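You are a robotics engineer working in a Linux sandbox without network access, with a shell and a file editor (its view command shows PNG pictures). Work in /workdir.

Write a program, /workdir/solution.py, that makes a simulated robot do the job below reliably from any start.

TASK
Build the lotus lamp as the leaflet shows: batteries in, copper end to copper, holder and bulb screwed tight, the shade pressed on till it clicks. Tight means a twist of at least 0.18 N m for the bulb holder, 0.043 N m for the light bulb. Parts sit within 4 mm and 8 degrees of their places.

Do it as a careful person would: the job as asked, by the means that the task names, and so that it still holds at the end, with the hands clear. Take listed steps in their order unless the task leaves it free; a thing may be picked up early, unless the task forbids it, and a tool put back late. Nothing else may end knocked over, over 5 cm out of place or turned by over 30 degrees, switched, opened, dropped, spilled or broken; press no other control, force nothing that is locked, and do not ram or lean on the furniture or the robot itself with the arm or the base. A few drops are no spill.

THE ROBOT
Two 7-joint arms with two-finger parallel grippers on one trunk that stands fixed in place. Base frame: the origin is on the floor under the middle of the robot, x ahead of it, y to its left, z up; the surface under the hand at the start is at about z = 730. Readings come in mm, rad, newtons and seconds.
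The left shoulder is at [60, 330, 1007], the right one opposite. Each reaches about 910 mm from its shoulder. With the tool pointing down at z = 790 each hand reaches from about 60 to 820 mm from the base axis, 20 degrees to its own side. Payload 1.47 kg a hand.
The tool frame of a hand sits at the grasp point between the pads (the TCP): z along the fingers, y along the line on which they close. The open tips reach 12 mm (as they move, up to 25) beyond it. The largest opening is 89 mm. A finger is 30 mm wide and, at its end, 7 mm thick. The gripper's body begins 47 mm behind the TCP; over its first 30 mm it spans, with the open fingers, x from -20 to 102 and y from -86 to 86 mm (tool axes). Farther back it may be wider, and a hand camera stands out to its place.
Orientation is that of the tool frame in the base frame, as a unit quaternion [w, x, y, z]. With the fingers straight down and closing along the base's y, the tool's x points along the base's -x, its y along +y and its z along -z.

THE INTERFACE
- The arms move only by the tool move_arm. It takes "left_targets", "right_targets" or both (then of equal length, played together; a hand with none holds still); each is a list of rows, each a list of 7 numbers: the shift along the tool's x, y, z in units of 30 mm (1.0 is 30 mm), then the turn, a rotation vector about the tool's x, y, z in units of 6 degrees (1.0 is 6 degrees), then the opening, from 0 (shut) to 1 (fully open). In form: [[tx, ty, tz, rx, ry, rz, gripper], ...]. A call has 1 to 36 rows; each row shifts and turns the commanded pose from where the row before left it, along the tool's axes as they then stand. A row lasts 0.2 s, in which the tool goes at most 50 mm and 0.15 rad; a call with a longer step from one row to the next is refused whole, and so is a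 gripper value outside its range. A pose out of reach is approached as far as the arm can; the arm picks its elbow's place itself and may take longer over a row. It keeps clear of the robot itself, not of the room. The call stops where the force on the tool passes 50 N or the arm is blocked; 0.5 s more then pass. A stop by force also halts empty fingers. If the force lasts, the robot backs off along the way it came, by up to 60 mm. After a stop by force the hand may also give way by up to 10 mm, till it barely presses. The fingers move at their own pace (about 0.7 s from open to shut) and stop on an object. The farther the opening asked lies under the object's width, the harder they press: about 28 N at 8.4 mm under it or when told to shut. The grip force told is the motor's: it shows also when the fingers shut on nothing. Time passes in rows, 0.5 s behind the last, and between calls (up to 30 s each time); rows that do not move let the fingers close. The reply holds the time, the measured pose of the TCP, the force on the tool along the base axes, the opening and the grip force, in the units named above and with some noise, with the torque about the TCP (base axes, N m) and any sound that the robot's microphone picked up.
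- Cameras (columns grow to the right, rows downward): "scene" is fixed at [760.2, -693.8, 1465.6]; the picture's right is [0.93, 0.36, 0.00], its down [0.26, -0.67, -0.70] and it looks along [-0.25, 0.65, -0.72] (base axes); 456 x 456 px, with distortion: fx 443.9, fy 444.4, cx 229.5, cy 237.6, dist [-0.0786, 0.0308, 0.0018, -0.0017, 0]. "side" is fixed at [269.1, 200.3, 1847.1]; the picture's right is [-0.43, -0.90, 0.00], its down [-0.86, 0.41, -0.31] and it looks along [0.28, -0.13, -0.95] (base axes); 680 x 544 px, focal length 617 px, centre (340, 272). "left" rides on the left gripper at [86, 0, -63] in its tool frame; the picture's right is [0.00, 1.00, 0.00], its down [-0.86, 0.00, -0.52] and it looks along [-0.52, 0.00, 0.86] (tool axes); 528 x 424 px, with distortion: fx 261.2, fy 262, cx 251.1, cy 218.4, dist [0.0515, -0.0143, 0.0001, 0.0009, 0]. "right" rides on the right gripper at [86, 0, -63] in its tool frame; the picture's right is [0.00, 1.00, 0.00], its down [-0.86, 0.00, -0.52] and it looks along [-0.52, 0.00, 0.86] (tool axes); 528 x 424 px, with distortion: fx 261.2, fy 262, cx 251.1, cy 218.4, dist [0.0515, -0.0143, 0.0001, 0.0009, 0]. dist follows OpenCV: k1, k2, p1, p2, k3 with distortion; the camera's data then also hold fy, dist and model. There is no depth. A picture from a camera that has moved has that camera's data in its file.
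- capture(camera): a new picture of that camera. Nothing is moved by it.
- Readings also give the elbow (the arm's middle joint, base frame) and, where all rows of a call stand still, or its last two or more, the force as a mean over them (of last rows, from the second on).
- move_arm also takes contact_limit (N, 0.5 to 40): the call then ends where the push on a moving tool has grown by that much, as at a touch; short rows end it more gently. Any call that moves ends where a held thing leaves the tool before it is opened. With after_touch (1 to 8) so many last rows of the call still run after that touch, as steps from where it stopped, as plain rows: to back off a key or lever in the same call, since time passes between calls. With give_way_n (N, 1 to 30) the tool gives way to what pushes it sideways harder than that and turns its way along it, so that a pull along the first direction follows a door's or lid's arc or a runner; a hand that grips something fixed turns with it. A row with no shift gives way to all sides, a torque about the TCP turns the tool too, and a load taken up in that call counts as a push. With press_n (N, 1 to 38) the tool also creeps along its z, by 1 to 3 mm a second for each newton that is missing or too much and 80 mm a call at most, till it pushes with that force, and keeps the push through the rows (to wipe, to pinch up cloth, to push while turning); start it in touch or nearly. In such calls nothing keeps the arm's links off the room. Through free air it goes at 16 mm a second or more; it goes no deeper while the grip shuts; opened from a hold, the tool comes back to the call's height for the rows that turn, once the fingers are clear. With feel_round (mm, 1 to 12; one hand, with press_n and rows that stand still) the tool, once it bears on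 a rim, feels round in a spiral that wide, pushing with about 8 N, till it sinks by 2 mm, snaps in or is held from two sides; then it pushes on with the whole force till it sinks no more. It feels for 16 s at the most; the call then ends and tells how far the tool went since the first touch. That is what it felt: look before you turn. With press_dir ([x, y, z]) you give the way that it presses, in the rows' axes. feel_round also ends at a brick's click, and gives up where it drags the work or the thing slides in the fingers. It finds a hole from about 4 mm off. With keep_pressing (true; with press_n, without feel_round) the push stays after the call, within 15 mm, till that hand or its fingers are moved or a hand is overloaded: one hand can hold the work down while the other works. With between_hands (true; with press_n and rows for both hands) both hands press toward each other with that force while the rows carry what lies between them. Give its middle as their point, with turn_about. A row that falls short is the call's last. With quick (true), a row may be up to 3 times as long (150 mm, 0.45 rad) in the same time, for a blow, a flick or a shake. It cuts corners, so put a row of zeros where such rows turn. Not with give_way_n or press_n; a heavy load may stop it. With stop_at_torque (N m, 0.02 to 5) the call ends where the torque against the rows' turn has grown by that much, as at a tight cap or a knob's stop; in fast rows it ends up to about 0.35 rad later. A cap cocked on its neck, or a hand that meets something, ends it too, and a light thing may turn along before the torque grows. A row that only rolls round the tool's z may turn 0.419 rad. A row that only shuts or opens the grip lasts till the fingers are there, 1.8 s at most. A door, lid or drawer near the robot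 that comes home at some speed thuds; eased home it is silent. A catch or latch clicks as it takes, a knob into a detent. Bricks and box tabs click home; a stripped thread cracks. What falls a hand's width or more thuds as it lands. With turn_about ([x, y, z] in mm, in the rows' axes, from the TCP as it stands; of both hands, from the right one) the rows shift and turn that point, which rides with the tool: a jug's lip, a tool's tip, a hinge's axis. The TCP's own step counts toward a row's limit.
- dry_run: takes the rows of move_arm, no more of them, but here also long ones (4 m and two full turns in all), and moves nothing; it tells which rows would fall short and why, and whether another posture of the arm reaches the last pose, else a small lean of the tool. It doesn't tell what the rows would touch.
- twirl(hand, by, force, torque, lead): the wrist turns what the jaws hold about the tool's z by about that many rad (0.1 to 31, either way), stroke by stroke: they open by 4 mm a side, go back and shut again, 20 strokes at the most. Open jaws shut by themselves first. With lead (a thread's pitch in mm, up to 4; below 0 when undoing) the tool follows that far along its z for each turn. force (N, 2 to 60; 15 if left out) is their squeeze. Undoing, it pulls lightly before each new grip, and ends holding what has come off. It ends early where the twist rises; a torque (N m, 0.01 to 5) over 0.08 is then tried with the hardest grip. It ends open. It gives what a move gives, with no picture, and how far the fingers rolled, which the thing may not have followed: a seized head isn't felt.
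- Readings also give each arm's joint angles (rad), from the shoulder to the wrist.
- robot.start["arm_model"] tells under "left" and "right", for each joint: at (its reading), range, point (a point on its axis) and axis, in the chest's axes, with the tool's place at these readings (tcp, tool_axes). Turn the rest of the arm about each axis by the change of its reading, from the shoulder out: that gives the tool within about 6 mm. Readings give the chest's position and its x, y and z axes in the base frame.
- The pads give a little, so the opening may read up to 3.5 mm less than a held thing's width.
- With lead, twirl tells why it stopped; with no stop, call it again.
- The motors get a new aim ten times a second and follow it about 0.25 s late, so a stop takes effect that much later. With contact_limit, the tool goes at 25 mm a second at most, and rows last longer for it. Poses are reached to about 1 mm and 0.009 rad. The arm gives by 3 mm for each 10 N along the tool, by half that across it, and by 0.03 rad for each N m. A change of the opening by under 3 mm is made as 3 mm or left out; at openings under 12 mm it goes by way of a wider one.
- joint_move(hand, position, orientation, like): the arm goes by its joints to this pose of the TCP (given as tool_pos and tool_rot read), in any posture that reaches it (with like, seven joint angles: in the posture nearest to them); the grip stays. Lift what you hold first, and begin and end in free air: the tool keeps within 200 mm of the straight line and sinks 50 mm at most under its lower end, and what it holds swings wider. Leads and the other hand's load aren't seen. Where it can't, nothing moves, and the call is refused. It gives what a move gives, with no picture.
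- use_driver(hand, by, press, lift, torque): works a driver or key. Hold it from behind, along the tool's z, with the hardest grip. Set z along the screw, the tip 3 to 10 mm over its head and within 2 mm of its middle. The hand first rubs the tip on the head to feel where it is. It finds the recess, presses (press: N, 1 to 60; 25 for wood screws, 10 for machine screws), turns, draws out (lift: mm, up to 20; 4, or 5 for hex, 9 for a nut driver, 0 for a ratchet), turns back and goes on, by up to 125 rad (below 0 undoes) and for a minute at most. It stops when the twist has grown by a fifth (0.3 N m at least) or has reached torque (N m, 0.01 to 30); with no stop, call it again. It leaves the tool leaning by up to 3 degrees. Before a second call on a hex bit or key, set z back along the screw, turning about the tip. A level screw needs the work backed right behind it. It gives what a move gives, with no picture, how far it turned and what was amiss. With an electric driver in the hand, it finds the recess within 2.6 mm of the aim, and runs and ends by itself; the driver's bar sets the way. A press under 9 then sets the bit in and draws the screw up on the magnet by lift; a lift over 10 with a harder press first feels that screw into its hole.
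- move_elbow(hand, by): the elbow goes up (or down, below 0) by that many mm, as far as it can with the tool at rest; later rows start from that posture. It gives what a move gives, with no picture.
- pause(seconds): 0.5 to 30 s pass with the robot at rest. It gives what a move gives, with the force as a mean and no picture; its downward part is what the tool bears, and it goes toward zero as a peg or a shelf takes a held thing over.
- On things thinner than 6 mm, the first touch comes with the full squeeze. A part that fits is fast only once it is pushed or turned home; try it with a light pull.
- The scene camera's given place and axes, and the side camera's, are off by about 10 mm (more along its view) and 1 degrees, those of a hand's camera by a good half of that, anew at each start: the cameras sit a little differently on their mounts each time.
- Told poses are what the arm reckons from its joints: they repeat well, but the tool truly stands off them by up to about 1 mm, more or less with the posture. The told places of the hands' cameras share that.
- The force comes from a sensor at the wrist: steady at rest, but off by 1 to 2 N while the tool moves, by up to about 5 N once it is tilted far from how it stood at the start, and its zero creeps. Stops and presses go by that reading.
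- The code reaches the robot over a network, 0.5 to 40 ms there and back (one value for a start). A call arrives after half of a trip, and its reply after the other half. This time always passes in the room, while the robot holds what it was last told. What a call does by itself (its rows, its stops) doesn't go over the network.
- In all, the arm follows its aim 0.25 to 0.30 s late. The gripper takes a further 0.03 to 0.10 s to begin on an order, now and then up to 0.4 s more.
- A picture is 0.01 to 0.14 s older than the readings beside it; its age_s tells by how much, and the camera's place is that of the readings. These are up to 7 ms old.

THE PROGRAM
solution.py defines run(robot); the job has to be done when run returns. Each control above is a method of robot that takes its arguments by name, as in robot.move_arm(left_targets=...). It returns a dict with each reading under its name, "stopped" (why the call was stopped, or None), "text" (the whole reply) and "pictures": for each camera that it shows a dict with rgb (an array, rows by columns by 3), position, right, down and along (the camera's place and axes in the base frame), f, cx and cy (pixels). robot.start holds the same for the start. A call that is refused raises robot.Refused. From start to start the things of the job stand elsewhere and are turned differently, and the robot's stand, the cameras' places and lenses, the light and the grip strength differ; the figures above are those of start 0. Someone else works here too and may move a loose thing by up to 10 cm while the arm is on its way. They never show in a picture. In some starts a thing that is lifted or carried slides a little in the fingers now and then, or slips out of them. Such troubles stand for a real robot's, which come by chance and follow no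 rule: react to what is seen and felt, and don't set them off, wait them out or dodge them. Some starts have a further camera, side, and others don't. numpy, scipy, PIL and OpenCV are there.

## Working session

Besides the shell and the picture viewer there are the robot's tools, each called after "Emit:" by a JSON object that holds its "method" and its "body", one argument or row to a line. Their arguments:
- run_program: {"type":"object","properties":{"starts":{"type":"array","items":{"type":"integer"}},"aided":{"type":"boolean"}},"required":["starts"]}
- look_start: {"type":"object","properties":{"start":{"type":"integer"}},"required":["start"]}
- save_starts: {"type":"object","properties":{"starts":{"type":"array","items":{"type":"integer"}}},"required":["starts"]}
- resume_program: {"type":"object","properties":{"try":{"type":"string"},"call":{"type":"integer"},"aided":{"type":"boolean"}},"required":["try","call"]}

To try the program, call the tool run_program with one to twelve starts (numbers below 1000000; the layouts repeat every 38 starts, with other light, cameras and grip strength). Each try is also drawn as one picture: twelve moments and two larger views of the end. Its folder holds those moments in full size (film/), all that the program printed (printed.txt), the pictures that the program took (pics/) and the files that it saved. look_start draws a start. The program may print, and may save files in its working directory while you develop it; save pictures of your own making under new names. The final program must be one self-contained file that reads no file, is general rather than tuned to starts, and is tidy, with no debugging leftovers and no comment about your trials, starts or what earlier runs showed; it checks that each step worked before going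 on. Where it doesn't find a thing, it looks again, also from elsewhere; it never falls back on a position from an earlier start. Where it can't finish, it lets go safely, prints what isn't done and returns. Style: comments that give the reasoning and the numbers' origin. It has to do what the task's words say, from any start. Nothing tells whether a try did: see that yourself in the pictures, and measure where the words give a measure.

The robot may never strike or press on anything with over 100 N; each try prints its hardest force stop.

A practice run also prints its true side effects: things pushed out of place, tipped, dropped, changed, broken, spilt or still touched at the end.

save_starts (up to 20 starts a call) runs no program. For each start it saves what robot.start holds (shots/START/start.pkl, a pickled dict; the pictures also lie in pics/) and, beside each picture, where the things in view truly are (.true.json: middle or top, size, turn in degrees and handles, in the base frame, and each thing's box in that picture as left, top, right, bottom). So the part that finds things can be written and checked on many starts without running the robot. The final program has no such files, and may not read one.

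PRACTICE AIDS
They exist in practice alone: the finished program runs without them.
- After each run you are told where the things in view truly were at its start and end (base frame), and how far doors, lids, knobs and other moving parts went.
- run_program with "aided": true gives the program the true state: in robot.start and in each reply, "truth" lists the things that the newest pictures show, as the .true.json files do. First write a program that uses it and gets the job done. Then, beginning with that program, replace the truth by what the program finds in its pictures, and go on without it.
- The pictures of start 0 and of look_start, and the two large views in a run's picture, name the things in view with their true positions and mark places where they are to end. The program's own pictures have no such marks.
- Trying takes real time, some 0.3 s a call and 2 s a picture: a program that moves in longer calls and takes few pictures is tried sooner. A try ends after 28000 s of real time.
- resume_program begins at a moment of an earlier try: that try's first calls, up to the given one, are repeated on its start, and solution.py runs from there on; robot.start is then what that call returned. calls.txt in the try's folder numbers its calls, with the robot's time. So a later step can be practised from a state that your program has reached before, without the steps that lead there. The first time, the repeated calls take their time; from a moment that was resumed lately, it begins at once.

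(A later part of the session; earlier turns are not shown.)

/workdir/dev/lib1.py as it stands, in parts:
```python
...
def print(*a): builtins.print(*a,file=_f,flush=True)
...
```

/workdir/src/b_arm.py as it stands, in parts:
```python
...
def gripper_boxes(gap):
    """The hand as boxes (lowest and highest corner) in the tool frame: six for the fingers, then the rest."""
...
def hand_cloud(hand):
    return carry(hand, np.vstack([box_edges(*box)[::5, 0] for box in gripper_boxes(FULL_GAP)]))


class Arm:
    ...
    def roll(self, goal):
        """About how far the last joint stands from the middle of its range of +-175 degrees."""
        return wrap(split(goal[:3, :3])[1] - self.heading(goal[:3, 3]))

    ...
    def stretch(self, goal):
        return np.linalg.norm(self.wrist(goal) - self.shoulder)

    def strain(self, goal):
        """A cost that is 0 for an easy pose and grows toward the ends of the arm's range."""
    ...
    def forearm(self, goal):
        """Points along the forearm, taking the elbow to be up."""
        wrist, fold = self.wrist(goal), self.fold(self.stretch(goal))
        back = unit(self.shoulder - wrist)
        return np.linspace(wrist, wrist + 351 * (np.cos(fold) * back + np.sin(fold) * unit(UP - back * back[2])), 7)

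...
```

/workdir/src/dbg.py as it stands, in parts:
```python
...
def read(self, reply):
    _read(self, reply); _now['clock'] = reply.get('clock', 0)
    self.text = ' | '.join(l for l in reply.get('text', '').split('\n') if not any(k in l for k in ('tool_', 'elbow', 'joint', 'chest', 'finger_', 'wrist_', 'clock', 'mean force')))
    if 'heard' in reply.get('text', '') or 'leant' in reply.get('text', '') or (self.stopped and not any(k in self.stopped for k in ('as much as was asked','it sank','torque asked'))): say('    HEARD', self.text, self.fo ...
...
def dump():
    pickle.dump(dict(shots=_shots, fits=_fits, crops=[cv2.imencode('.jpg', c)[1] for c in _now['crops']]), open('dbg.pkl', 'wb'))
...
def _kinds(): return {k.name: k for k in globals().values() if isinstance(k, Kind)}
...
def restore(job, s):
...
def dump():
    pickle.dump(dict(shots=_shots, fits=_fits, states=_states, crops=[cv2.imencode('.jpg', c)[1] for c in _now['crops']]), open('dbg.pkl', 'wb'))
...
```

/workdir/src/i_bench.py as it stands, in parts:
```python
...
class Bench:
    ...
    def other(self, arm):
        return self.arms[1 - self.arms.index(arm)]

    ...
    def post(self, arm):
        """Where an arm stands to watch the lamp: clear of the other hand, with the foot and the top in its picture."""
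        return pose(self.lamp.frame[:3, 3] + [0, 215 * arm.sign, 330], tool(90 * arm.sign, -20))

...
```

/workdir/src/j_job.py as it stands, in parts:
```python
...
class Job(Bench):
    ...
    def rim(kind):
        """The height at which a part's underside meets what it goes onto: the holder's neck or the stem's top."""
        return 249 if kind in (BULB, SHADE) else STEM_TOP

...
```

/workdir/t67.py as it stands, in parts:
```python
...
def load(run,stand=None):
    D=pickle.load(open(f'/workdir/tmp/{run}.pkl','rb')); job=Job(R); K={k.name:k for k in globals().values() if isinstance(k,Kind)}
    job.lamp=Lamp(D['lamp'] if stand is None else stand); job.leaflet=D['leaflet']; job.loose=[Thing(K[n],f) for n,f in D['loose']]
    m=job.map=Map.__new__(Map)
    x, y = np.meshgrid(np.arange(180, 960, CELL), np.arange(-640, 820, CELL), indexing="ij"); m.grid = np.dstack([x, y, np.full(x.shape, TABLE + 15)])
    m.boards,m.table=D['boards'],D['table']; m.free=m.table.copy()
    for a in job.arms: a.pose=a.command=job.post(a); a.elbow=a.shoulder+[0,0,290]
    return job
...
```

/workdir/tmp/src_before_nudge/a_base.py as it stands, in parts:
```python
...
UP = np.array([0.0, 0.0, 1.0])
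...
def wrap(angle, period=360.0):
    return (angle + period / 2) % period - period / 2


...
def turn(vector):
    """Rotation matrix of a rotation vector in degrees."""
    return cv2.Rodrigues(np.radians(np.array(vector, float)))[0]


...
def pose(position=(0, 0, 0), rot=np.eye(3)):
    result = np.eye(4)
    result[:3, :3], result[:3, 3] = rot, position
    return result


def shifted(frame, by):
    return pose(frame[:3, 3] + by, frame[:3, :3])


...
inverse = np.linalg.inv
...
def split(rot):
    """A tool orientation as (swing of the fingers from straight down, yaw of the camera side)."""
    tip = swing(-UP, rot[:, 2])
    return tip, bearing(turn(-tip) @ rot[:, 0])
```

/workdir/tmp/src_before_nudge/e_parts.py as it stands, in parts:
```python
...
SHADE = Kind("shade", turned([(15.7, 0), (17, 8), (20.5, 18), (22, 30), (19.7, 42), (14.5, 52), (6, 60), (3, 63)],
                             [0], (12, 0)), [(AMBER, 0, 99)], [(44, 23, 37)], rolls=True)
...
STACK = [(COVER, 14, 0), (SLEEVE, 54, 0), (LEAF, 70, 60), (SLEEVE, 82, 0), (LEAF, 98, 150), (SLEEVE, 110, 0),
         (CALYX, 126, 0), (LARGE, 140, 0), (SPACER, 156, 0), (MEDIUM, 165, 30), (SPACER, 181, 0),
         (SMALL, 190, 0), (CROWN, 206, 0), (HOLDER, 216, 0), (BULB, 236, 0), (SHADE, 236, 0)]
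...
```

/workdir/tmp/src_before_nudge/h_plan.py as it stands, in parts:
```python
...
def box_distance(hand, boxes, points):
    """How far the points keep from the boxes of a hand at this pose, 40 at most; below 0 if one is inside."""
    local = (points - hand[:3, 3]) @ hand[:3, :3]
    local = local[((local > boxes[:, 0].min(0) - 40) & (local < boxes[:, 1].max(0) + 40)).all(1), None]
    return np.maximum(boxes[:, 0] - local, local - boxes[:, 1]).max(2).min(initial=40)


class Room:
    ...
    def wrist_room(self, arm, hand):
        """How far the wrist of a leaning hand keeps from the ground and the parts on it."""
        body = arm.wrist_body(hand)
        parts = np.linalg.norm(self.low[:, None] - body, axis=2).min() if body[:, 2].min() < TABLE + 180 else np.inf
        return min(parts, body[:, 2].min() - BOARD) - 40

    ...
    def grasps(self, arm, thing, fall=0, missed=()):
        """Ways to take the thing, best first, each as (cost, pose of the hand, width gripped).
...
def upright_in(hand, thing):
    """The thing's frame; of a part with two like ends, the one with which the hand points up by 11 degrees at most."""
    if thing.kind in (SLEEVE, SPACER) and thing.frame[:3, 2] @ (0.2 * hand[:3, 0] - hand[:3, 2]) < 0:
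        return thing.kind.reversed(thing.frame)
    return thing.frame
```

```bash
cd /workdir && sed -n 330,531p src/j_job.py
```

```text
        guesses = [frame @ pose(rot=turn(UP * by)) for by in np.arange(0, kind.period or 1, 12)]
        guesses += [shifted(frame, UP * by) for by in np.arange(8, STEM_TOP - target[2, 3], 8)]
        for guess in guesses:
            guess = fit(kind.shape, guess, views, 5.0, (1, 1, 4, 2, 2, 10))
            agreed = agreement(kind.shape, guess, views)
            if agreed > score + 0.08:
                score, frame = agreed, guess
            if score > (0.6 if kind.period else 0.45):
                break
        if score < 0.45:        # or it may hang on the stem's top, cocked
            top = shifted(guesses[0], UP * (self.rim(kind) - 5 - target[2, 3]))
            guess, agreed = best_fit(kind, top, views, 0.6)
            if agreed > 0.5 and np.linalg.norm((guess - top)[:3, 3]) < 15:
                score, frame = agreed, guess
        draw(kind.shape, frame, views, "seat")  # DBG
        frame = inverse(self.lamp.frame) @ frame
        say("    SEAT", kind.name, round(score, 2), (frame - target)[:3, 3], turn_vector(frame[:3, :3] @ target[:3, :3].T))  # DBG
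        return frame, score

    def check_seat(self, kind, target):
        """Accepts the part within about half of the 4 mm and 8 degrees allowed; else it is set right."""
        loose = PROUD.get(kind, 0)
        for number, allowed in enumerate((3, 3, 4.5, 4.5, 7)):
            frame, score = self.measure_part(kind, shifted(target, UP * loose))
            if score < 0.35:
                # The lamp may have been moved, so the part counts as lost only if a fresh look does not show it.
                self.placed, self.doubted = None if self.doubted else self.placed, True
                raise Trouble(f"the {kind.name} is not to be seen on the lamp")
            high = frame[2, 3] - target[2, 3] - loose
            turned_by = wrap(bearing(frame[:3, 0]) - bearing(target[:3, 0]), kind.period) if kind.period else 0
            seated, part = high < 2.5 + loose / 2, Thing(kind, target @ pose(rot=turn(UP * turned_by)))
            if seated and abs(turned_by) < allowed:
                self.placed = None
                self.lamp.add(kind, part.frame)
                # Each new part shifts the watcher's fit a little. A large shift means that the lamp has moved.
                self.worker = self.worker if self.align_watcher() < 5 else None
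                return
            if allowed < 7 and not (seated and self.nudge(part, turned_by, number > 0)):
                self.set_right(Thing(kind, self.lamp.frame @ frame), high, turned_by)
        raise Trouble(f"the {kind.name} does not sit as it should")

    def trim(self, *kinds):
        """Work on later parts may have turned these. The lowest is nudged back first, as it takes the others along."""
        parts = [part for part in self.lamp.parts if part.kind in kinds]
        yaws, last = [yaw - 90 for kind, _, yaw in STACK if kind in kinds], None
        upset(self, parts)  # DBG
        for allowed in (3.5, 3.5, 3.5, 3.5, 5, 5, 7):
            views = self.both_views()
            self.find_lamp_past(views[0], 3)
            turns = [wrap(self.lamp.follow(part, views) - yaw, part.kind.period) for part, yaw in zip(parts, yaws)]
            say("    TRIM", np.array(turns))  # DBG
            part, turned_by = next((pair for pair in zip(parts, turns) if abs(pair[1]) > allowed), (None, 0))
            if part is None:
                return
            if allowed < 7 and not self.nudge(part, turned_by, part is last):
                self.take_over(self.other(self.worker))
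                part = None
            last = part
        raise Trouble("a leaf or petal tier stays turned")

    def nudge_poses(self, arm, part, by, gap):
        """Hand poses for a nudge: high over a petal's tip, astride it, and turned on by that angle; or None."""
        radius, _, height = part.kind.shape.petal[-2]
        # A flat petal meets a finger's edge; a steep one, the finger's end.
        contact = np.array([0, 0, fingertip(gap)] if part.kind is SMALL else [-15, 0, fingertip(gap) - 8])
        room, boxes, options = self.room(arm, lamp=self.lamp.without(part)), gripper_boxes(gap + 6), []
        for spin, lean in itertools.product(np.arange(0, 360, part.kind.period), (-10, 0, 10, 20)):
            petal = self.lamp.frame @ part.frame @ pose(rot=turn(UP * spin))
            astride = pose([radius, 0, height], tool(0, lean)) @ pose(-contact)
            # The 5 mm of play are taken up first, and 1.5 mm more for the finger's rounded edges.
            ends = [petal @ astride, petal @ pose(rot=turn(UP * by)) @ shifted(astride, [0, 6.5 * np.sign(by), 0])]
            lift = self.lamp.frame[2, 3] + self.lamp.top + 40 - ends[0][2, 3]
            hands = [shifted(hand, UP * up) for up in np.linspace(0, lift, 9) for hand in ends]
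            cost = max(arm.strain(hand) for hand in hands) + abs(lean) / 5 + abs(arm.roll(ends[0])) / 30
            options.append((cost, hands))
        for cost, hands in sorted(options, key=lambda option: option[0]):
            if cost < 30 and all(room.clearance(arm, hand, boxes) > 3 for hand in hands):
                return hands[-2], *hands[:2]
        return None

    def nudge(self, part, turned_by, again):
        """Turns a part back by a petal's tip, as a grip on its hub may drag the part below. False if out of reach."""
        arm, gap = self.worker, 2 * (part.kind.shape.petal[-2, 1] + 5)
        # What one nudge has left over shows how far the hand stands off, so the next makes up for most of that.
        by = -np.clip(turned_by * (1.7 if again and abs(turned_by) < 6.5 else 1), -30, 30)
        hands = self.nudge_poses(arm, part, by, gap)
        say("    NUDGE", arm.side, part.kind.name, round(turned_by, 1), round(by, 1), hands and (hands[1][:3, 3], hands[1][:3, 2], round(arm.roll(hands[1]))))  # DBG
        if hands is None:
            return False
        above, astride, end = hands
        self.travel(arm, above, gap, [astride, end])
        if self.find_lamp_past(self.watch()) < 3:
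            arm.move(shifted(astride, UP * 25))
            if arm.touch(astride, 3):
                raise Trouble(f"the fingers met the {part.kind.name}")
            arm.touch(end, 4, 1.5)
            if arm.stopped: say("    nudge stopped", arm.force)  # DBG
            self.let_go(arm, 6)
            self.rise(arm)
        return True

    def set_right(self, thing, high, turned_by):
        """Takes a part where it sits on the stem, rights it if it is cocked, turns it back and lowers it."""
        arm, hub = self.worker, np.r_[self.lamp.frame[:2, 3], thing.centre[2]]
        tilt = swing(thing.frame[:3, 2], self.lamp.frame[:3, 2])
        change = pose(hub - UP * high, turn(-UP * turned_by) @ turn(tilt * (np.linalg.norm(tilt) > 4))) @ pose(-hub)
        grasp = self.plan_grasp(arm, thing, lambda arm, part: arm.strain(change @ thing.frame @ inverse(part)) < 20)
        if grasp is None:
            self.take_over(self.other(arm))
            raise Askew(f"the {arm.side} hand cannot grip the {thing.kind.name} on the lamp")
        self.grip(arm, thing, *grasp[1:])
        end = change @ arm.command
        arm.move(shifted(end, UP * (high + 1)), step=3, free=False)
        arm.touch(end, 7)
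        self.let_go(arm)
        self.rise(arm)

    def over_lamp(self, height, gap):
        """Brings the working hand, pointing down, above the lamp; returns its pose at that height of the TCP."""
        self.take_over(self.worker or self.nearest(self.lamp.frame[:3, 3]))
        arm = self.worker
        for _ in range(3):
            hand = pose(carry(self.lamp.frame, UP * height), tool(arm.heading(self.lamp.frame[:3, 3])))
            above = shifted(hand, UP * (self.lamp.top + 45 - height))
            self.to_post(self.other(arm))
            self.travel(arm, above, gap, [hand])
            if self.find_lamp_past(self.watch()) < 2:
                return hand
        raise Trouble("the lamp does not stand still")

    def tighten(self, kind, seat, pitch, torque):
        width, low, _ = kind.grips[0]
        hand = self.over_lamp(seat + PROUD[kind] + low + fingertip(width), width + 12)
        arm = self.worker
        if arm.touch(hand, 4):
            raise Trouble(f"the fingers met the {kind.name}")
        # Three calls turn it twice as far as its thread is long.
        tight = any(arm.twirl(by=4.5 * PROUD[kind] / pitch, force=15, torque=torque, lead=pitch) for _ in range(3))
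        self.rise(arm)
        frame = self.measure_part(kind, pose(UP * seat))[0]
        if not tight or frame[2, 3] > seat + 2.5:
            raise Trouble(f"the {kind.name} is not screwed home")

    def press_shade(self):
        """Pushes on the shade's tip, which the nearly shut fingers straddle, till it clicks in."""
        def clicked():
            return any(sound in arm.heard for arm in self.arms for sound in ("snap", "click"))

        if clicked():
            return
        hand = self.over_lamp(STACK[-1][1] + SHADE.height + 12, 12)
        arm = self.worker
        arm.touch(hand, 4)
        # The stretched arm gives 0.3 to 0.6 mm for each newton, so steps of 2 mm reach 44 N, under the stop at 50.
        start, free = arm.command, arm.force[2]
        for depth in range(2, 32, 2):
            arm.run([shifted(start, -UP * depth)] * 2)
            say("    press", arm.pose[2, 3], arm.force, arm.heard)  # DBG
            if clicked() or arm.stopped or arm.force[2] - free > 42:
                break
        if arm.stopped:
            arm.lose_track()
        # The fingers open only once the push is off.
        arm.run([start] * 3)
        arm.lose_track()
        arm.fingers(50)
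        self.rise(arm)
        self.measure_part(SHADE, pose(UP * STACK[-1][1]))  # DBG
        if not clicked():
            raise Trouble("the shade has not clicked")


def run(robot):
    job = Job(robot)
    failing = (Trouble, robot.Refused, ValueError, IndexError, cv2.error)      # the last three from senseless pictures
    steps, fresh, failures = job.steps(), False, 0
    steps, fresh = resume(job, steps)  # DBG
    while steps and failures < 10:
        name, step, *arguments = steps[0]
        say("==", name, "at", clock())  # DBG
        try:
            if not fresh:
                job.clear_hands()
                job.survey()
                # A part that is not yet checked, screwed or pressed home must not be shaken or lifted by.
                if job.placed is None and step in (job.insert_battery, job.put_on):
                    job.stand_lamp()
                fresh = True
            snap(job, name, len(steps))  # DBG
            step(*arguments)
            steps, failures, job.missed = steps[1:], 0, []
        except failing as trouble:
            print(f"At {name}: {trouble}.")
            say("!! TROUBLE", trouble, where())  # DBG
            snap(job, "TROUBLE " + str(trouble))  # DBG
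            if enough(): return  # DBG
            fresh, failures = isinstance(trouble, Askew), failures + 1
    try:
        job.clear_hands()
    except failing as trouble:
        print(f"At the end: {trouble}.")
    print("Not done: " + ", ".join(step[0] for step in steps) + "." if steps else "The lamp is built.")
```

```bash
cd /workdir && cat src/g_lamp.py && cat src/dbg.py && cat t74.py
```

```text
# ---------------------------------------------------------------- the lamp

SURE = 0.56     # the lamp's agreement is above this where it stands, and near 0.2 elsewhere


class Lamp:
    """The foot and its stem, with the parts put on so far. It is fitted to pictures like one shape."""

    middle = np.zeros(3)

    def __init__(self, frame):
        self.frame, self.parts = frame, []      # the parts' frames count from the foot's
        self.stand = frame[:3, 3]               # where it stood when its turn was last measured
        self.girth = np.zeros(320)
        self.add(FOOT, pose())
        self.add(STEM, pose())

    def add(self, kind, frame):
        self.parts.append(Thing(kind, frame))
        self.reshape()
        if kind is not BATTERY:
            radius, height = kind.shape.profile.T
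            self.girth = np.maximum(self.girth, np.interp(np.arange(320) - frame[2, 3], height, radius, 0, 0))

    def reshape(self):
        self.body = np.vstack([part.cloud for part in self.parts])

    def without(self, part):
        """The lamp's cloud, but for one part."""
        return carry(self.frame, np.vstack([other.cloud for other in self.parts if other is not part]))

    def count(self, kind):
        return sum(part.kind is kind for part in self.parts)

    @property
    def cloud(self):
        return carry(self.frame, self.body)

    @property
    def top(self):
        return self.body[:, 2].max()

    def edges(self, eye):
        """As for a shape, without the edges inside another part or behind one."""
        found = [(part.frame, *part.kind.shape.edges(carry(inverse(part.frame), eye))) for part in self.parts]
        points = np.vstack([carry(frame, points) for frame, points, _ in found])
        normals = np.vstack([normals @ frame[:3, :3].T for frame, _, normals in found])
        sight = points[:, None] + unit(eye - points)[:, None] * np.array([[2, 6, 12, 20]]).T
        girth = self.girth[np.clip(np.round(sight[..., 2]).astype(int), 0, len(self.girth) - 1)]
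        seen = (np.hypot(sight[..., 0], sight[..., 1]) > girth - 1).all(1)

        # A depth map with cells of 0.014 rad, in which the body's points leave few holes.
        rays = (np.vstack([self.body, points]) - eye) @ turn(swing(UP, unit(UP * 120 - eye)))
        depth = np.linalg.norm(rays, axis=1)
        cell = np.round((rays[:, :2] / depth[:, None] + 1) / 0.014) @ [150, 1]
        nearest = np.full(150 * 150, np.inf)
        np.minimum.at(nearest, cell.astype(int), depth)
        seen &= (depth < nearest[cell.astype(int)] + 30)[len(self.body):]
        return points[seen], normals[seen]

    def match(self, guess, views, reach=3.0, slack=(30, 30, 0.03, 0.03, 0.03, 5)):
        frame = fit(self, guess, views, reach, slack)
        return agreement(self, frame, views), frame

    def locate(self, views, least=0.0):
        """Corrects the frame from the pictures, if it is off by more than least, and tells by how much."""
        score, frame = self.match(self.frame, views)
        say("    lamp", round(score, 2), frame[:3, 3], round(bearing(frame[:3, 0]), 1), (frame - self.frame)[:2, 3])  # DBG
        if score < SURE:
            found = self.search(views)
            say("    SEARCHED", round(found[0], 2), found[1][:3, 3], round(bearing(found[1][:3, 0]), 1), found[1][:3, 2])  # DBG
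            if found[0] > score + 0.05:
                score, frame = found
        if score < 0.35:
            raise Trouble("the lamp is not where it stood")
        # Once the cover is on, only leaves and petals show the foot's turn, and they turn far more easily.
        in_place = self.count(COVER) and np.linalg.norm(frame[:3, 3] - self.stand) < 6
        if in_place:
            frame = pose(frame[:3, 3], self.frame[:3, :3])
        moved = np.linalg.norm(carry(frame, self.body[::50]) - carry(self.frame, self.body[::50]), axis=1).mean()
        if moved > least:
            self.frame, self.stand = frame, self.stand if in_place else frame[:3, 3]
        return moved

    def follow(self, part, views):
        """Corrects a part's turn about the stem as far as the pictures show it, and tells that turn."""
        best, found = 0.3, part.frame
        for by in sorted(wrap(np.arange(0, part.kind.period, 8), part.kind.period), key=abs):
            guess = self.frame @ part.frame @ pose(rot=turn(UP * by))
            frame = fit(part.kind.shape, guess, views, 4.0, (1, 1, 2, 1, 1, 10))
            score = agreement(part.kind.shape, frame, views)
            if score > best + 0.04:
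                best, found = score, inverse(self.frame) @ frame
            if best > 0.6:
                break
        say("      follow", part.kind.name, round(best, 2), (found - part.frame)[:3, 3])  # DBG
        part.frame = pose(part.frame[:3, 3], turn(UP * bearing(found[:3, 0])))
        self.reshape()
        return bearing(found[:3, 0])

    def search(self, views):
        """Tries every turn; failing that, every place within the 100 mm that a thing may be moved, nearest first."""
        def best(guesses, enough, *how):
            result = (0.0, self.frame)
            for guess in guesses:
                score, frame = self.match(guess, views, *how)
                if score > result[0] + 0.02:
                    result = (score, frame)
                if score > enough:
                    break
            return result

        turns = [pose(rot=turn(UP * yaw)) for yaw in sorted(range(-90, 90, 9), key=abs)]
        score, frame = best([self.frame @ change for change in turns], 1.0)
        if score < SURE:
            steps = sorted(itertools.product(range(-108, 109, 18), repeat=2), key=np.linalg.norm)
            places = [shifted(self.frame, [x, y, 0]) for x, y in steps if np.hypot(x, y) < 115]
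            frame = best(places, SURE, 14.0, (30, 30, 0.1, 0.03, 0.03, 0.1))[1]
            frame = best([frame @ change for change in turns], 1.0)[1]
        # It may now stand on a board or across a board's edge, which tips it by 3 degrees.
        score, frame = self.match(frame, views, 6.0, (30, 30, 4, 1, 1, 5))
        if frame[2, 3] > TABLE + 3.5 or frame[2, 2] < np.cos(np.radians(1.5)):
            return score, frame
        return self.match(pose([*frame[:2, 3], TABLE], turn(UP * bearing(frame[:3, 0]))), views)

    def copper_end(self, side, views):
        """Toward which end of the foot's x, 1 or -1, the cradle on that side of the stem has its copper plate."""
        warmth = {}
        for end in (1, -1):
            plate = np.array([[(end * x, side * CRADLE + y, z) for y in range(-6, 7, 2)]
                              for x, z in ((25.8, 19), (25.8, 23), (27, 26.5), (28.5, 26.5))])
            tones = np.vstack([view.sample(view.tones, carry(self.frame, plate)) for view in views])
            warmth[end] = np.percentile(tones[..., 1] + tones[..., 2], 85)
        say("    copper", side, warmth)  # DBG
        return max(warmth, key=warmth.get)



import builtins, pickle, time, traceback, os
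MAX_TROUBLES = 14
def enough():
    _now['k'] += 1
    return _now['k'] >= MAX_TROUBLES
_log = open('log.txt', 'a')
np.set_printoptions(precision=2, suppress=True, linewidth=200)
def say(*a): builtins.print(*a, file=_log, flush=True)
_now = {'clock': 0, 'n': 0, 't0': time.time(), 'crops': [], 'k': 0}
def clock(): return '%.0f s, call %d, real %.0f' % (_now['clock'], _now['n'], time.time() - _now['t0'])
def where(): return [f'{f.name}:{f.lineno}' for f in traceback.extract_tb(__import__('sys').exc_info()[2])][1:]
_read = Arm.read
def read(self, reply):
    _read(self, reply); _now['clock'] = reply.get('clock', 0)
    self.text = ' | '.join(l for l in reply.get('text', '').split('\n') if not any(k in l for k in ('tool_', 'elbow', 'joint', 'chest', 'finger_', 'wrist_', 'clock', 'mean force')))
    if 'heard' in reply.get('text', '') or 'leant' in reply.get('text', '') or (self.stopped and not any(k in self.stopped for k in ('as much as was asked','it sank','torque asked'))): say('    HEARD', self.text, self.force, self.pose[:3, 3])
Arm.read = read
_shots = []
def look(self):
    pic = self.robot.capture(camera=self.side)["pictures"][self.side]
    view = View(pic, self); view.number = len(_shots)
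    _shots.append(dict(side=self.side, pose=self.pose, gap=self.gap, mount=self.mount, pic={k: (cv2.imencode('.png', np.asarray(v, np.uint8))[1] if k == 'rgb' else v) for k, v in pic.items()}))
    return view
Arm.look = look
_fits = []
def draw(shape, frame, views, label):
    _fits.append((label, frame, [(v.number, v.eye) for v in views]))
    for v in views:
        pts = carry(frame, shape.edges(carry(inverse(frame), v.eye))[0])
        if not len(pts): continue
        uv = v.project(pts); lo, hi = np.clip(uv.min(0), 0, 528), np.clip(uv.max(0), 0, 528); c = (lo + hi) / 2; h = (hi - lo).max() * .6 + 6; S = 100 / h
        M = np.array([[S, 0, 100 - S * c[0]], [0, S, 100 - S * c[1]]]); im = cv2.warpAffine(v.rgb[..., ::-1].copy(), M, (200, 200), flags=cv2.INTER_CUBIC)
        im = (255 * (im / 255.) ** .8).astype(np.uint8)
        for q in uv[v.shows(pts)]: cv2.circle(im, tuple(int(a * 8) for a in M @ [*q, 1]), 3, (0, 0, 255), -1, cv2.LINE_AA, 3)
        cv2.putText(im, '%d %s' % (v.number, label), (2, 12), cv2.FONT_HERSHEY_SIMPLEX, .42, (0, 255, 255), 1)
        _now['crops'].append(im)
def dump():
    pickle.dump(dict(shots=_shots, fits=_fits, crops=[cv2.imencode('.jpg', c)[1] for c in _now['crops']]), open('dbg.pkl', 'wb'))
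class _Counted:
    def __init__(s, r): s._r = r
    def __getattr__(s, k):
        f = getattr(s._r, k)
        if k in ('start', 'Refused'): return f
        def g(**kw):
            r = f(**kw)
            _now['n'] += 1
            return r
        return g
_run = run
def run(robot):
    try: _run(_Counted(robot))
    finally: say('end', clock()); dump()
_states = []
def _kinds(): return {k.name: k for k in globals().values() if isinstance(k, Kind)}
def snap(job, label, left=None):
    T = lambda t: (t.kind.name, t.frame.copy())
    if job.map is None: return
    _states.append(dict(label=label, call=_now['n'], left=left, lamp=job.lamp.frame.copy(), parts=[T(p) for p in job.lamp.parts[2:]], loose=[T(t) for t in job.loose],
        leaflet=job.leaflet, boards=np.packbits(job.map.boards), table=np.packbits(job.map.table), worker=job.worker and job.worker.side, placed=job.placed and T(job.placed), missed=list(job.missed), refuted=list(job.refuted), skew=job.skew,
        held=job.held and (job.held[0].side, T(job.held[1])), origin=job.origin and T(job.origin),
        arms=[{k: getattr(a, k) for k in ('mount', 'pose', 'command', 'adrift', 'opening', 'gap', 'joints', 'squeeze', 'force', 'elbow', 'heard')} for a in job.arms]))
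def restore(job, s):
    K = _kinds(); T = lambda t: Thing(K[t[0]], np.array(t[1]))
    job.lamp = Lamp(np.array(s['lamp']))
    for n, f in s['parts']: job.lamp.add(K[n], np.array(f))
    job.loose, job.leaflet, job.skew = [T(t) for t in s['loose']], s['leaflet'], s['skew']
    m = job.map = Map.__new__(Map)
    x, y = np.meshgrid(np.arange(180, 960, CELL), np.arange(-640, 820, CELL), indexing="ij"); m.grid = np.dstack([x, y, np.full(x.shape, TABLE + 15)])
    m.boards, m.table = (np.unpackbits(s[k])[:x.size].reshape(x.shape) > 0 for k in ('boards', 'table')); m.free = m.table.copy()
    A = {a.side: a for a in job.arms}
    for a, d in zip(job.arms, s['arms']): a.__dict__.update(d)
    job.placed = T(s['placed']) if isinstance(s.get('placed'), tuple) else None; job.missed, job.refuted = list(s.get('missed', [])), list(s.get('refuted', []))
    job.worker = A.get(s['worker']); job.held = s['held'] and (A[s['held'][0]], T(s['held'][1])); job.origin = s['origin'] and T(s['origin'])
def dump():
    pickle.dump(dict(shots=_shots, fits=_fits, states=_states, crops=[cv2.imencode('.jpg', c)[1] for c in _now['crops']]), open('dbg.pkl', 'wb'))
def resume(job, steps):
    if '_RESUME' not in globals(): return steps, False
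    import base64, zlib
    s = pickle.loads(zlib.decompress(base64.b64decode(_RESUME))); restore(job, s); _now['n'] = s['call']
    return steps[len(steps) - s['left']:], True
def checked(arm, route, gap):
    before = arm.joints; lines = arm.sweep(route); want = arm.foreseen
    arm.move(*route, gap=gap)
    miss = np.linalg.norm(arm.linkage(arm.joints)[1][3] - lines[-1, 0])
    if miss > 25: say("      ELBOW MISS", round(miss), before.round(), want.round(), arm.joints.round())
UPSET = True
def upset(job, parts):
    if not UPSET or parts[0].kind is not LARGE or _now.get('upset'): return
    _now['upset'] = True; views = job.both_views()
    say('    BEFORE UPSET', np.array([wrap(job.lamp.follow(p, views) - y + 90, 60) for p, y in zip(parts, (0, 30, 0))]))
    k = int(job.lamp.frame[0, 3] * 100) % 8
    job.nudge(parts[(2, 2, 1, 0)[k % 4]], 9 if k > 3 else -9, False)
exec(open('/workdir/off.py').read())
src=open('/workdir/src/dbg.py').read(); exec(src[src.index('def _kinds'):src.index('def snap')]); exec(src[src.index('def restore'):src.index('def dump():\n    pickle.dump(dict(shots=_shots, fits=_fits, states')])
run,label,kname=sys.argv[1:4]
D=pickle.load(open(glob.glob(f'/workdir/runs/{run}*')[0]+'/dbg.pkl','rb'))
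S=[s for s in D['states'] if label in s['label']]
s=S[int(sys.argv[4]) if len(sys.argv)>4 else 0]; job=Job(R); restore(job,s); job.missed=[]
kind=_kinds()[kname]; seat,yaw=[(a,b) for k,a,b in STACK if k is kind][0]
print([(t.kind.name,t.centre) for t in job.loose], job.lamp.frame[:3,3])
thing=[t for t in job.loose if t.kind is kind][0]; print(thing.frame[:3,2], 'ground', job.ground(thing.cloud).min(), thing.cloud[:,2].min())
for arm in job.arms[::-1]:
    o=job.other(arm); o.pose=job.post(o); o.elbow=o.forearm(o.pose)[-1]
    room=job.room(arm,thing); A=room.approaches(arm,thing,0,[]); print(arm.side,len(A),[(round(a[0]),a[2]) for a in A[:12]])
    n=0
    for cost,hand,width in itertools.islice(room.grasps(arm,thing),80):
        part=inverse(hand)@upright_in(hand,thing); ok=job.placing(arm,kind,part,seat,yaw,True) is not None; ok2=job.placing(arm,kind,part,seat,yaw,False) is not None
        if n<14 or ok: print(n,round(cost,1),hand[:3,3],hand[:3,2],'roll',round(arm.roll(hand)),'stretch',round(arm.stretch(hand)),'strain',round(arm.strain(hand),1),'axis in tool',part[:3,2],ok,ok2)
        n+=1
        if ok and n>14: break
    print('count',n)
```

```bash
cd /workdir && cat src/a_base.py src/b_arm.py
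```

```text
import itertools

import cv2
import numpy as np
from scipy.optimize import least_squares
from scipy.spatial.transform import Rotation

UP = np.array([0.0, 0.0, 1.0])
TABLE = 730.0           # given height of the table top
BOARD = TABLE + 6       # the two parts boards are 6 mm thick
FULL_GAP = 88.8         # finger gap that the opening 1 reads


class Trouble(Exception):
    """A step did not go as planned; it can be tried again after a fresh look."""


class Askew(Trouble):
    """A part has been seen to sit badly; it can be taken again from there without a fresh look."""


# ---------------------------------------------------------------- geometry
# Poses are 4 x 4 matrices in the base frame, lengths are in mm, angles in degrees.

def unit(v):
    return v / np.maximum(np.linalg.norm(v, axis=-1, keepdims=True), 1e-9)


def wrap(angle, period=360.0):
    return (angle + period / 2) % period - period / 2


def bearing(v):
    return np.degrees(np.arctan2(v[1], v[0]))


def level(angle):
    """The level unit vector with that bearing."""
    return np.array([np.cos(np.radians(angle)), np.sin(np.radians(angle)), 0.0])


def turn(vector):
    """Rotation matrix of a rotation vector in degrees."""
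    return cv2.Rodrigues(np.radians(np.array(vector, float)))[0]


def turn_vector(rot):
    return np.degrees(Rotation.from_matrix(rot).as_rotvec())


def swing(a, b):
    """Rotation vector of the shortest turn that takes direction a to direction b."""
    axis = np.cross(a, b)
    return unit(axis) * np.degrees(np.arctan2(np.linalg.norm(axis), a @ b))


def pose(position=(0, 0, 0), rot=np.eye(3)):
    result = np.eye(4)
    result[:3, :3], result[:3, 3] = rot, position
    return result


def shifted(frame, by):
    return pose(frame[:3, 3] + by, frame[:3, :3])


def carry(frame, points):
    return points @ frame[:3, :3].T + frame[:3, 3]


inverse = np.linalg.inv
FINGERS_DOWN = np.diag([1.0, -1.0, -1.0])


def tool(yaw, lean=0.0):
    """Tool orientation with the camera side toward yaw and the fingers leaning toward that side."""
    return turn(UP * yaw) @ turn([0, -lean, 0]) @ FINGERS_DOWN


def split(rot):
    """A tool orientation as (swing of the fingers from straight down, yaw of the camera side)."""
    tip = swing(-UP, rot[:, 2])
    return tip, bearing(turn(-tip) @ rot[:, 0])


# ---------------------------------------------------------------- the arms

CAMERA = np.array([86.0, 0.0, -63.0])   # given place of a hand's camera in the tool frame
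CAMERA_TILT = 31.0                      # it looks back toward the fingers by this much


def fingertip(gap):
    """How far the tips reach beyond the TCP: they swing on 55 mm links, 12 open and 25 nearly shut."""
    return np.sqrt(55 ** 2 - (gap / 2 - 8.93) ** 2) - 30.04


def gripper_boxes(gap):
    """The hand as boxes (lowest and highest corner) in the tool frame: six for the fingers, then the rest."""
    pad, tip = gap / 2, fingertip(gap)
    finger = np.array([[[-15.5, pad, tip - 11], [15.5, pad + 7.5, tip]],
                       [[-16, pad, tip - 46], [16, pad + 14, tip - 11]],
                       [[-16, pad, tip - 75], [16, pad + 23, tip - 46]]])
    rest = [[[-12, -pad - 45, -100], [12, pad + 45, tip - 60]],     # knuckles
            [[-26, -55, -85], [26, 55, -46]],                       # palm
            [[-60, -48, -330], [42, 48, -83]],                      # motor and wrist
            [[24, -15, -130], [116, 15, -75]],                      # camera on its bracket
            [[76, -15, -75], [104, 15, -62]]]                       # the camera's front
    return np.concatenate([finger, np.sort(finger * [1, -1, 1], axis=1), rest])


def corners(box):
    return np.array(list(itertools.product(*box.T)))


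def hand_cloud(hand):
    return carry(hand, np.vstack([box_edges(*box)[::5, 0] for box in gripper_boxes(FULL_GAP)]))


class Arm:
    """One arm. Rows count from the commanded pose, so that pose is tracked here."""

    def __init__(self, robot, side):
        self.robot, self.side, self.model = robot, side, robot.start["arm_model"][side]
        self.sign = 1 if side == "left" else -1
        self.shoulder = np.array([60.0, 330.0 * self.sign, 1007.0])
        self.mount = np.zeros(6)        # how the camera sits off its told place
        self.heard = ""
        self.read(robot.start)
        self.command, self.adrift = self.pose, False
        self.opening = min(1.0, self.gap / FULL_GAP)

    def read(self, reply):
        w, x, y, z = reply[self.side + "_tool_rot"]
        self.pose = pose(reply[self.side + "_tool_pos"], Rotation.from_quat([x, y, z, w]).as_matrix())
        self.force = np.array(reply[self.side + "_wrist_force"])
        self.gap = reply[self.side + "_finger_gap"]
        self.squeeze = reply[self.side + "_finger_force"]
        self.joints = np.degrees(reply[self.side + "_joint angles"])
        self.elbow = np.array(reply[self.side + "_elbow"])
        self.stopped = reply.get("stopped") or ""
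        self.heard += " ".join(line for line in reply.get("text", "").splitlines() if "heard" in line)

    def distance(self, point):
        return np.linalg.norm(point[..., :2] - self.shoulder[:2], axis=-1)

    def heading(self, point):
        return bearing(point[:2] - self.shoulder[:2])

    def roll(self, goal):
        """About how far the last joint stands from the middle of its range of +-175 degrees."""
        return wrap(split(goal[:3, :3])[1] - self.heading(goal[:3, 3]))

    def wrist(self, goal):
        """Where the forearm ends: 247 up the tool and 76 beside it, toward the shoulder (from the arm's model)."""
        along, joint = goal[:3, 2], goal[:3, 3] - 247 * goal[:3, 2]
        toward = self.shoulder - joint
        return joint + 76 * unit(toward - along * (toward @ along))

    def stretch(self, goal):
        return np.linalg.norm(self.wrist(goal) - self.shoulder)

    def strain(self, goal):
        """A cost that is 0 for an easy pose and grows toward the ends of the arm's range."""
        stretch, roll = self.stretch(goal), abs(self.roll(goal))
        if not 175 < stretch < 638 or roll > 172:
            return np.inf
        # Where the tool comes into line with the forearm, the wrist may flip over.
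        reach = unit(self.wrist(goal) - self.shoulder)
        bend = np.arctan2(goal[:3, 2] @ unit(reach * reach[2] - UP), goal[:3, 2] @ reach) - self.fold(stretch)
        return (0.3 * max(0, stretch - 600, (250 - stretch) / 2) + 6 * max(0, stretch - 630)
                + 0.15 * max(0, roll - 90) + max(0, roll - 140, 4 * (roll - 157))
                + 0.25 * max(0, 20 - np.degrees(bend)))

    @staticmethod
    def fold(stretch):
        """The angle in rad between the forearm (351 long, after an upper arm of 298) and the line to the shoulder."""
        return np.arccos(np.clip((stretch ** 2 + 351 ** 2 - 298 ** 2) / (2 * stretch * 351), -1, 1))

    def forearm(self, goal):
        """Points along the forearm, taking the elbow to be up."""
        wrist, fold = self.wrist(goal), self.fold(self.stretch(goal))
        back = unit(self.shoulder - wrist)
        return np.linspace(wrist, wrist + 351 * (np.cos(fold) * back + np.sin(fold) * unit(UP - back * back[2])), 7)

    def wrist_body(self, goal):
        """Points round which the wrist reaches 40 mm. Behind a nearly level tool it may swing to any side."""
        ring = carry(goal, circle(82, -247, 25))
        return ring[(np.linalg.norm(ring - self.wrist(goal), axis=1) < 60) | (goal[2, 2] > -0.35)]

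    def cloud(self):
        """Points on the hand and round the forearm, which is about 110 thick, as they stand."""
        line = np.linspace(self.wrist(self.pose), self.elbow, 10)
        return np.vstack([hand_cloud(self.pose)] + [line + 55 * way for way in np.r_[np.eye(3), -np.eye(3)]])

    def path(self, goals, step=45.0):
        """Poses, one a row, through the goals. The yaw takes the way round that the last joint allows."""
        at, (tip, yaw) = self.command[:3, 3], split(self.command[:3, :3])
        near = self.heading(at) + self.sign * self.joints[6]
        yaw = near + wrap(yaw - near)
        poses = []
        for goal in goals:
            to, (to_tip, to_yaw) = goal[:3, 3], split(goal[:3, :3])
            if abs(wrap(to_yaw - yaw)) < 25 and np.linalg.norm(to - at) < 150:
                to_yaw = yaw + wrap(to_yaw - yaw)
            else:
                to_yaw = self.heading(to) + self.roll(goal)
            angle = np.linalg.norm(to_tip - tip) + abs(to_yaw - yaw)
            count = int(max(np.linalg.norm(to - at) / step, angle / min(8.0, step))) + 1    # a row may turn 8.6
            for t in np.arange(1, count + 1) / count:
                rot = turn(tip + (to_tip - tip) * t) @ tool(yaw + (to_yaw - yaw) * t)
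                poses.append(pose(at + (to - at) * t, rot))
            at, tip, yaw = to, to_tip, to_yaw
        return poses

    def rows(self, poses):
        steps = [inverse(a) @ b for a, b in zip([self.command] + poses, poses)]
        rows = [np.r_[s[:3, 3] / 30, turn_vector(s[:3, :3]) / 6, self.opening] for s in steps]
        return {self.side + "_targets": np.round(rows, 6).tolist()}

    def can_reach(self, *goals):
        poses = self.path(goals)
        poses = poses[::-(len(poses) // 36 + 1)][::-1]
        verdict = self.robot.dry_run(**self.rows(poses))["text"]
        if "every row is in reach" not in verdict: say("      dry:", len(poses), verdict[:260].replace(chr(10), " "))  # DBG
        return "every row is in reach" in verdict

    def run(self, poses, **options):
        for first in range(0, len(poses), 36):
            batch = poses[first:first + 36]
            self.read(self.robot.move_arm(**self.rows(batch), **options))
            self.command = batch[-1]
            if self.stopped:
                break

    def lose_track(self):
        self.command, self.adrift = self.pose, True

    def move(self, *goals, gap=None, step=45.0, free=True):
        """Goes through the goals and checks the arrival. free: the tool ends touching nothing."""
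        if gap is not None:
            self.opening = min(1.0, gap / FULL_GAP)
        self.run(self.path(goals, step) + [goals[-1]])
        miss = inverse(self.command) @ self.pose
        far = np.linalg.norm(miss[:3, 3]) > 6 or np.linalg.norm(turn_vector(miss[:3, :3])) > 3
        if self.stopped or (far and not self.adrift):
            self.lose_track()
            raise Trouble(f"the {self.side} hand did not arrive ({self.stopped or 'out of reach'})")
        if free:
            # The joints stick by about 0.5 mm, so one reading corrects only a third of the belief.
            share = 1.0 if self.adrift else 0.35
            self.command = self.command @ pose(miss[:3, 3] * share, turn(turn_vector(miss[:3, :3]) * share))
            self.adrift = False

    def touch(self, goal, limit, step=4.0):
        """Goes straight toward the goal; true if a push of that many newtons ended it early."""
        start = self.command[:3, 3]
        self.run(self.path([goal], step), contact_limit=limit)
        if not self.stopped:
            return False
        if "as much as was asked" not in self.stopped:
            self.lose_track()
            raise Trouble(f"the {self.side} hand was stopped ({self.stopped})")
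        way = unit(goal[:3, 3] - start)
        self.command = pose(start + way * ((self.pose[:3, 3] - start) @ way), goal[:3, :3])
        return True

    def fingers(self, gap):
        self.opening = min(1.0, gap / FULL_GAP)
        self.run([self.command] * 3)
        if self.stopped:
            self.lose_track()

    def press(self, newtons, **options):
        """Pushes straight down, however the tool stands."""
        self.run([self.command] * 2, press_n=newtons, press_dir=(-self.command[2, :3]).tolist(), **options)
        self.lose_track()

    def twirl(self, **options):
        """Turns what lies between the fingers clockwise; true once the twist has reached the torque asked."""
        self.read(self.robot.twirl(hand=self.side, **options))
        say("    twirl", self.pose[:3, 3], self.text)  # DBG
        self.lose_track()
        self.opening = min(1.0, self.gap / FULL_GAP)
        return "rose to the torque" in self.stopped

    def linkage(self, joints):
        """The tool's pose at these joint angles, and the place and axis of each joint, by the arm's model."""
        model, frame, places, axes = self.model, pose(self.shoulder * UP), [], []
        for angle, point, axis in zip(joints - np.degrees(model["at"]), np.array(model["point"]), model["axis"]):
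            places.append(carry(frame, point))
            axes.append(frame[:3, :3] @ axis)
            frame = frame @ pose(point, turn(angle * np.array(axis))) @ pose(-point)
        return frame @ pose(model["tcp"], np.transpose(model["tool_axes"])), np.array(places), np.array(axes)

    def pose_at(self, joints):
        return self.linkage(joints)[0]

    def sweep(self, goals):
        """The forearm's middle line at each row to the goals. The robot turns its joints as little as it can."""
        joints, lines = self.joints, []
        for goal in [self.command] + self.path(goals):
            for _ in range(4):
                at, places, axes = self.linkage(joints)
                slopes = np.c_[np.cross(axes, at[:3, 3] - places), axes].T
                miss = np.r_[(goal - at)[:3, 3], np.radians(turn_vector(goal[:3, :3] @ at[:3, :3].T))]
                change = np.clip(np.linalg.pinv(slopes) @ miss, -0.3, 0.3)
                joints = np.clip(joints + np.degrees(change), *np.degrees(self.model["range"]).T)
            lines.append(np.linspace(places[3], places[4], 12))
        self.foreseen = joints  # DBG
        return np.array(lines)

    def rest(self, aside=0):
        """Goes up and beside the work (aside: degrees farther out), in a posture that leaves each joint room."""
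        posture = np.array([-15 - 7 * self.sign - aside, -26, 0, 122, 0, 84, 0])
        refused = False
        for stage in range(20):
            if abs(posture - self.joints).max() < 5:
                return
            if stage == 0 or refused:
                # Where the joints find no way, the hand first goes straight, a third of the way to its place.
                way = (self.pose_at(posture) - self.command)[:3, 3] * refused / 3
                self.adrift = True      # with a joint at its end, this move may fall short
                self.move(self.raised(shifted(self.command, way), 1090))
            refused = not self.turn_joints(self.stage_toward(posture))
        raise Trouble(f"the {self.side} hand does not get to its rest")

    def stage_toward(self, posture):
        """The posture itself or, where the way there would dip to the lamp's 300 mm, a higher one on that way."""
        way, hand = posture - self.joints, np.vstack([corners(box) for box in gripper_boxes(self.gap)])

        def height(joints):
            return carry(self.pose_at(joints), hand)[:, 2].min() - TABLE

        if min(height(self.joints + way * k / 8) for k in range(1, 9)) > 305:
            return posture
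        joints = self.joints + way * min(1, 30 / abs(way).max())
        # With the second joint near 0 the first and third lie in line, and a move would leave them as they are.
        joints[1] = -8 if abs(joints[1]) < 8 else joints[1]
        for _ in range(20):     # shoulder and elbow lift the hand
            if height(joints) < 330:
                joints = max((joints + by * np.eye(7)[k] for k, by in ((1, -2), (3, -2), (3, 2))), key=height)
        say("      stage", self.side, self.joints.round(), joints.round(), self.pose_at(joints)[:3, 3].round())  # DBG
        return joints

    def turn_joints(self, joints):
        """Goes to these joint angles; false if the robot finds no way there."""
        goal = self.pose_at(joints)
        x, y, z, w = Rotation.from_matrix(goal[:3, :3]).as_quat().tolist()
        try:
            self.read(self.robot.joint_move(hand=self.side, position=goal[:3, 3].tolist(), orientation=[w, x, y, z],
                                            like=np.radians(joints).tolist()))
        except self.robot.Refused:
            say("      joint_move refused", __import__("sys").exc_info()[1])  # DBG
            return False
        self.lose_track()
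        if self.stopped:
            raise Trouble(f"the {self.side} hand does not get to its rest ({self.stopped})")
        return True

    @property
    def wound_up(self):
        """Over many moves the joints drift toward their ends, or the wrist flips over."""
        return (abs(self.joints[[0, 2, 4]]) > [85, 85, 110]).any() or self.joints[5] < 10

    def drawn_in(self, goal):
        """The goal, moved level toward the shoulder as far as the arm's length demands."""
        while self.stretch(goal) > 625 and self.distance(goal[:3, 3]) > 300:
            goal = shifted(goal, -10 * level(self.heading(goal[:3, 3])))
        return goal

    def raised(self, goal, height):
        return self.drawn_in(shifted(goal, UP * max(0, height - goal[2, 3])))

    def look(self):
        return View(self.robot.capture(camera=self.side)["pictures"][self.side], self)
```

```bash
cd /workdir && ls -d runs/066* && grep -n "TROUBLE" runs/066*282*/log.txt | cut -c1-200; cat > t75.py <<'EOF'
exec(open('/workdir/off.py').read())
src=open('/workdir/src/dbg.py').read(); exec(src[src.index('def _kinds'):src.index('def snap')]); exec(src[src.index('def restore'):src.index('def dump():\n    pickle.dump(dict(shots=_shots, fits=_fits, states')])
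run,label,kname=sys.argv[1:4]
D=pickle.load(open(glob.glob(f'/workdir/runs/{run}*')[0]+'/dbg.pkl','rb'))
S=[s for s in D['states'] if label in s['label']]
s=S[int(sys.argv[4]) if len(sys.argv)>4 else 0]; job=Job(R); restore(job,s); job.missed=[]
kind=_kinds()[kname]; seat,yaw=[(a,b) for k,a,b in STACK if k is kind][0]
thing=[t for t in job.loose if t.kind is kind][0]; print(thing.centre, thing.frame[:3,2], job.lamp.frame[:3,3])
self=job
for arm in job.arms[::-1][:1]:
    o=job.other(arm); o.pose=job.post(o); o.elbow=o.forearm(o.pose)[-1]
    room=job.room(arm,thing)
    for cost,hand0,width in itertools.islice(room.grasps(arm,thing),8):
        part=inverse(hand0)@upright_in(hand0,thing)
        print(round(cost,1), 'axis in tool', part[:3,2], 'origin', part[:3,3])
        boxes = np.concatenate([gripper_boxes(kind.grips[0][0] + more) for more in (0, 4)])
        watcher, rm = hand_cloud(self.post(self.other(arm))), self.room(arm)
        options = []
        for spin in np.arange(0, 360, kind.period or 10):
            target = pose(UP * seat, turn(UP * (yaw + spin - 90)))
            hand = self.lamp.frame @ target @ inverse(part)
            high = shifted(hand, UP * (self.lamp.top + 15 - seat))
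            cost = arm.strain(high) + abs(wrap(split(hand[:3, :3])[1] + 90 * arm.sign)) / 15
            options.append((cost + 2 * (40 - box_distance(high, boxes, watcher)), hand, target, arm.strain(high), arm.stretch(high), arm.roll(high)))
        for cost, hand, target, *more in sorted(options, key=lambda option: option[0])[:3]:
            entered = shifted(hand, UP * max(0, self.rim(kind) - 7 - seat - 6 * (kind is SHADE)))
            print('    ', round(cost,1), np.round(more), round(box_distance(entered, boxes, self.lamp.cloud),1), round(rm.wrist_room(arm, entered)))
EOF
python t75.py "066*282" "TROUBLE" "light bulb" 1; grep -n "BULB\b" src/e_parts.py
```

```text
runs/066_start272
runs/066_start278
runs/066_start281
runs/066_start282
runs/066_start283
runs/066_start284
runs/066_start285
runs/066_start286
266:!! TROUBLE the stamen crown is not where it was seen ['put_on:1883', 'bring:1890', 'fetch:1523', 'inspect:1498']
333:!! TROUBLE there is no way to grip the light bulb ['put_on:1883', 'bring:1890', 'fetch:1536']
346:!! TROUBLE there is no way to grip the light bulb ['put_on:1883', 'bring:1890', 'fetch:1536']
357:!! TROUBLE there is no way to grip the light bulb ['put_on:1883', 'bring:1890', 'fetch:1536']
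376:!! TROUBLE the fingers met something beside the light bulb ['put_on:1883', 'bring:1890', 'fetch:1538', 'grip:1570']
[ 373.65 -345.97  747.04] [ 0.97 -0.22  0.03] [461.12  41.23 729.99]
23.1 axis in tool [ 1.  0. -0.] origin [-15.5   -0.    22.12]
     7.2 [  0. 403. -63.] -0.7 130
     17.5 [ 17. 392.  61.] -0.7 129
     17.7 [ 18. 348.  51.] -0.7 129
25.0 axis in tool [ 1.  0. -0.] origin [-18.5   -0.    22.12]
     7.2 [  0. 403. -63.] -0.7 133
     17.4 [ 17. 392.  61.] -0.7 132
     17.6 [ 17. 348.  51.] -0.7 132
40.8 axis in tool [ 0.97  0.   -0.26] origin [-14.53  -0.    29.29]
     0.8 [  0. 398.  61.] 0.0 202
     1.4 [  0. 444.  71.] -0.3 202
     2.1 [  0. 492.  81.] 0.0 202
43.1 axis in tool [ 0.97  0.   -0.26] origin [-14.53  -0.    26.09]
     0.8 [  0. 398.  61.] -0.7 201
     1.4 [  0. 444.  71.] -0.6 201
     2.1 [  0. 491.  81.] -0.7 201
45.3 axis in tool [ 0.97  0.   -0.26] origin [-17.53  -0.    30.09]
     0.8 [  0. 398.  61.] 0.0 205
     1.4 [  0. 445.  71.] 0.4 205
     2.1 [  0. 492.  81.] 0.0 205
45.7 axis in tool [ 1.  0. -0.] origin [-15.5    0.    19.12]
     7.2 [  0. 403. -63.] -0.7 130
     17.4 [ 17. 392.  61.] -0.7 129
     17.6 [ 18. 349.  50.] -0.7 129
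46.9 axis in tool [ 1.  0. -0.] origin [-15.5    0.    15.72]
     17.4 [ 17. 392.  60.] -0.7 129
     17.6 [ 18. 349.  50.] -0.7 129
     18.7 [ 18. 313.  40.] -0.7 129
47.5 axis in tool [ 1.  0. -0.] origin [-15.5   -0.    18.92]
     7.2 [  0. 403. -63.] -0.7 130
     17.4 [ 17. 392.  61.] -0.7 129
     17.6 [ 18. 349.  50.] -0.7 129
84:BULB = Kind("light bulb", turned([(5, 0), (6.3, 2.1), (6.3, 14), (7.6, 14.01), (11.1, 22), (11.3, 35.7), (7.7, 43.4)],
94:         (SMALL, 190, 0), (CROWN, 206, 0), (HOLDER, 216, 0), (BULB, 236, 0), (SHADE, 236, 0)]
96:PROUD = {HOLDER: 4.5, BULB: 6.0, SHADE: 1.2}
```

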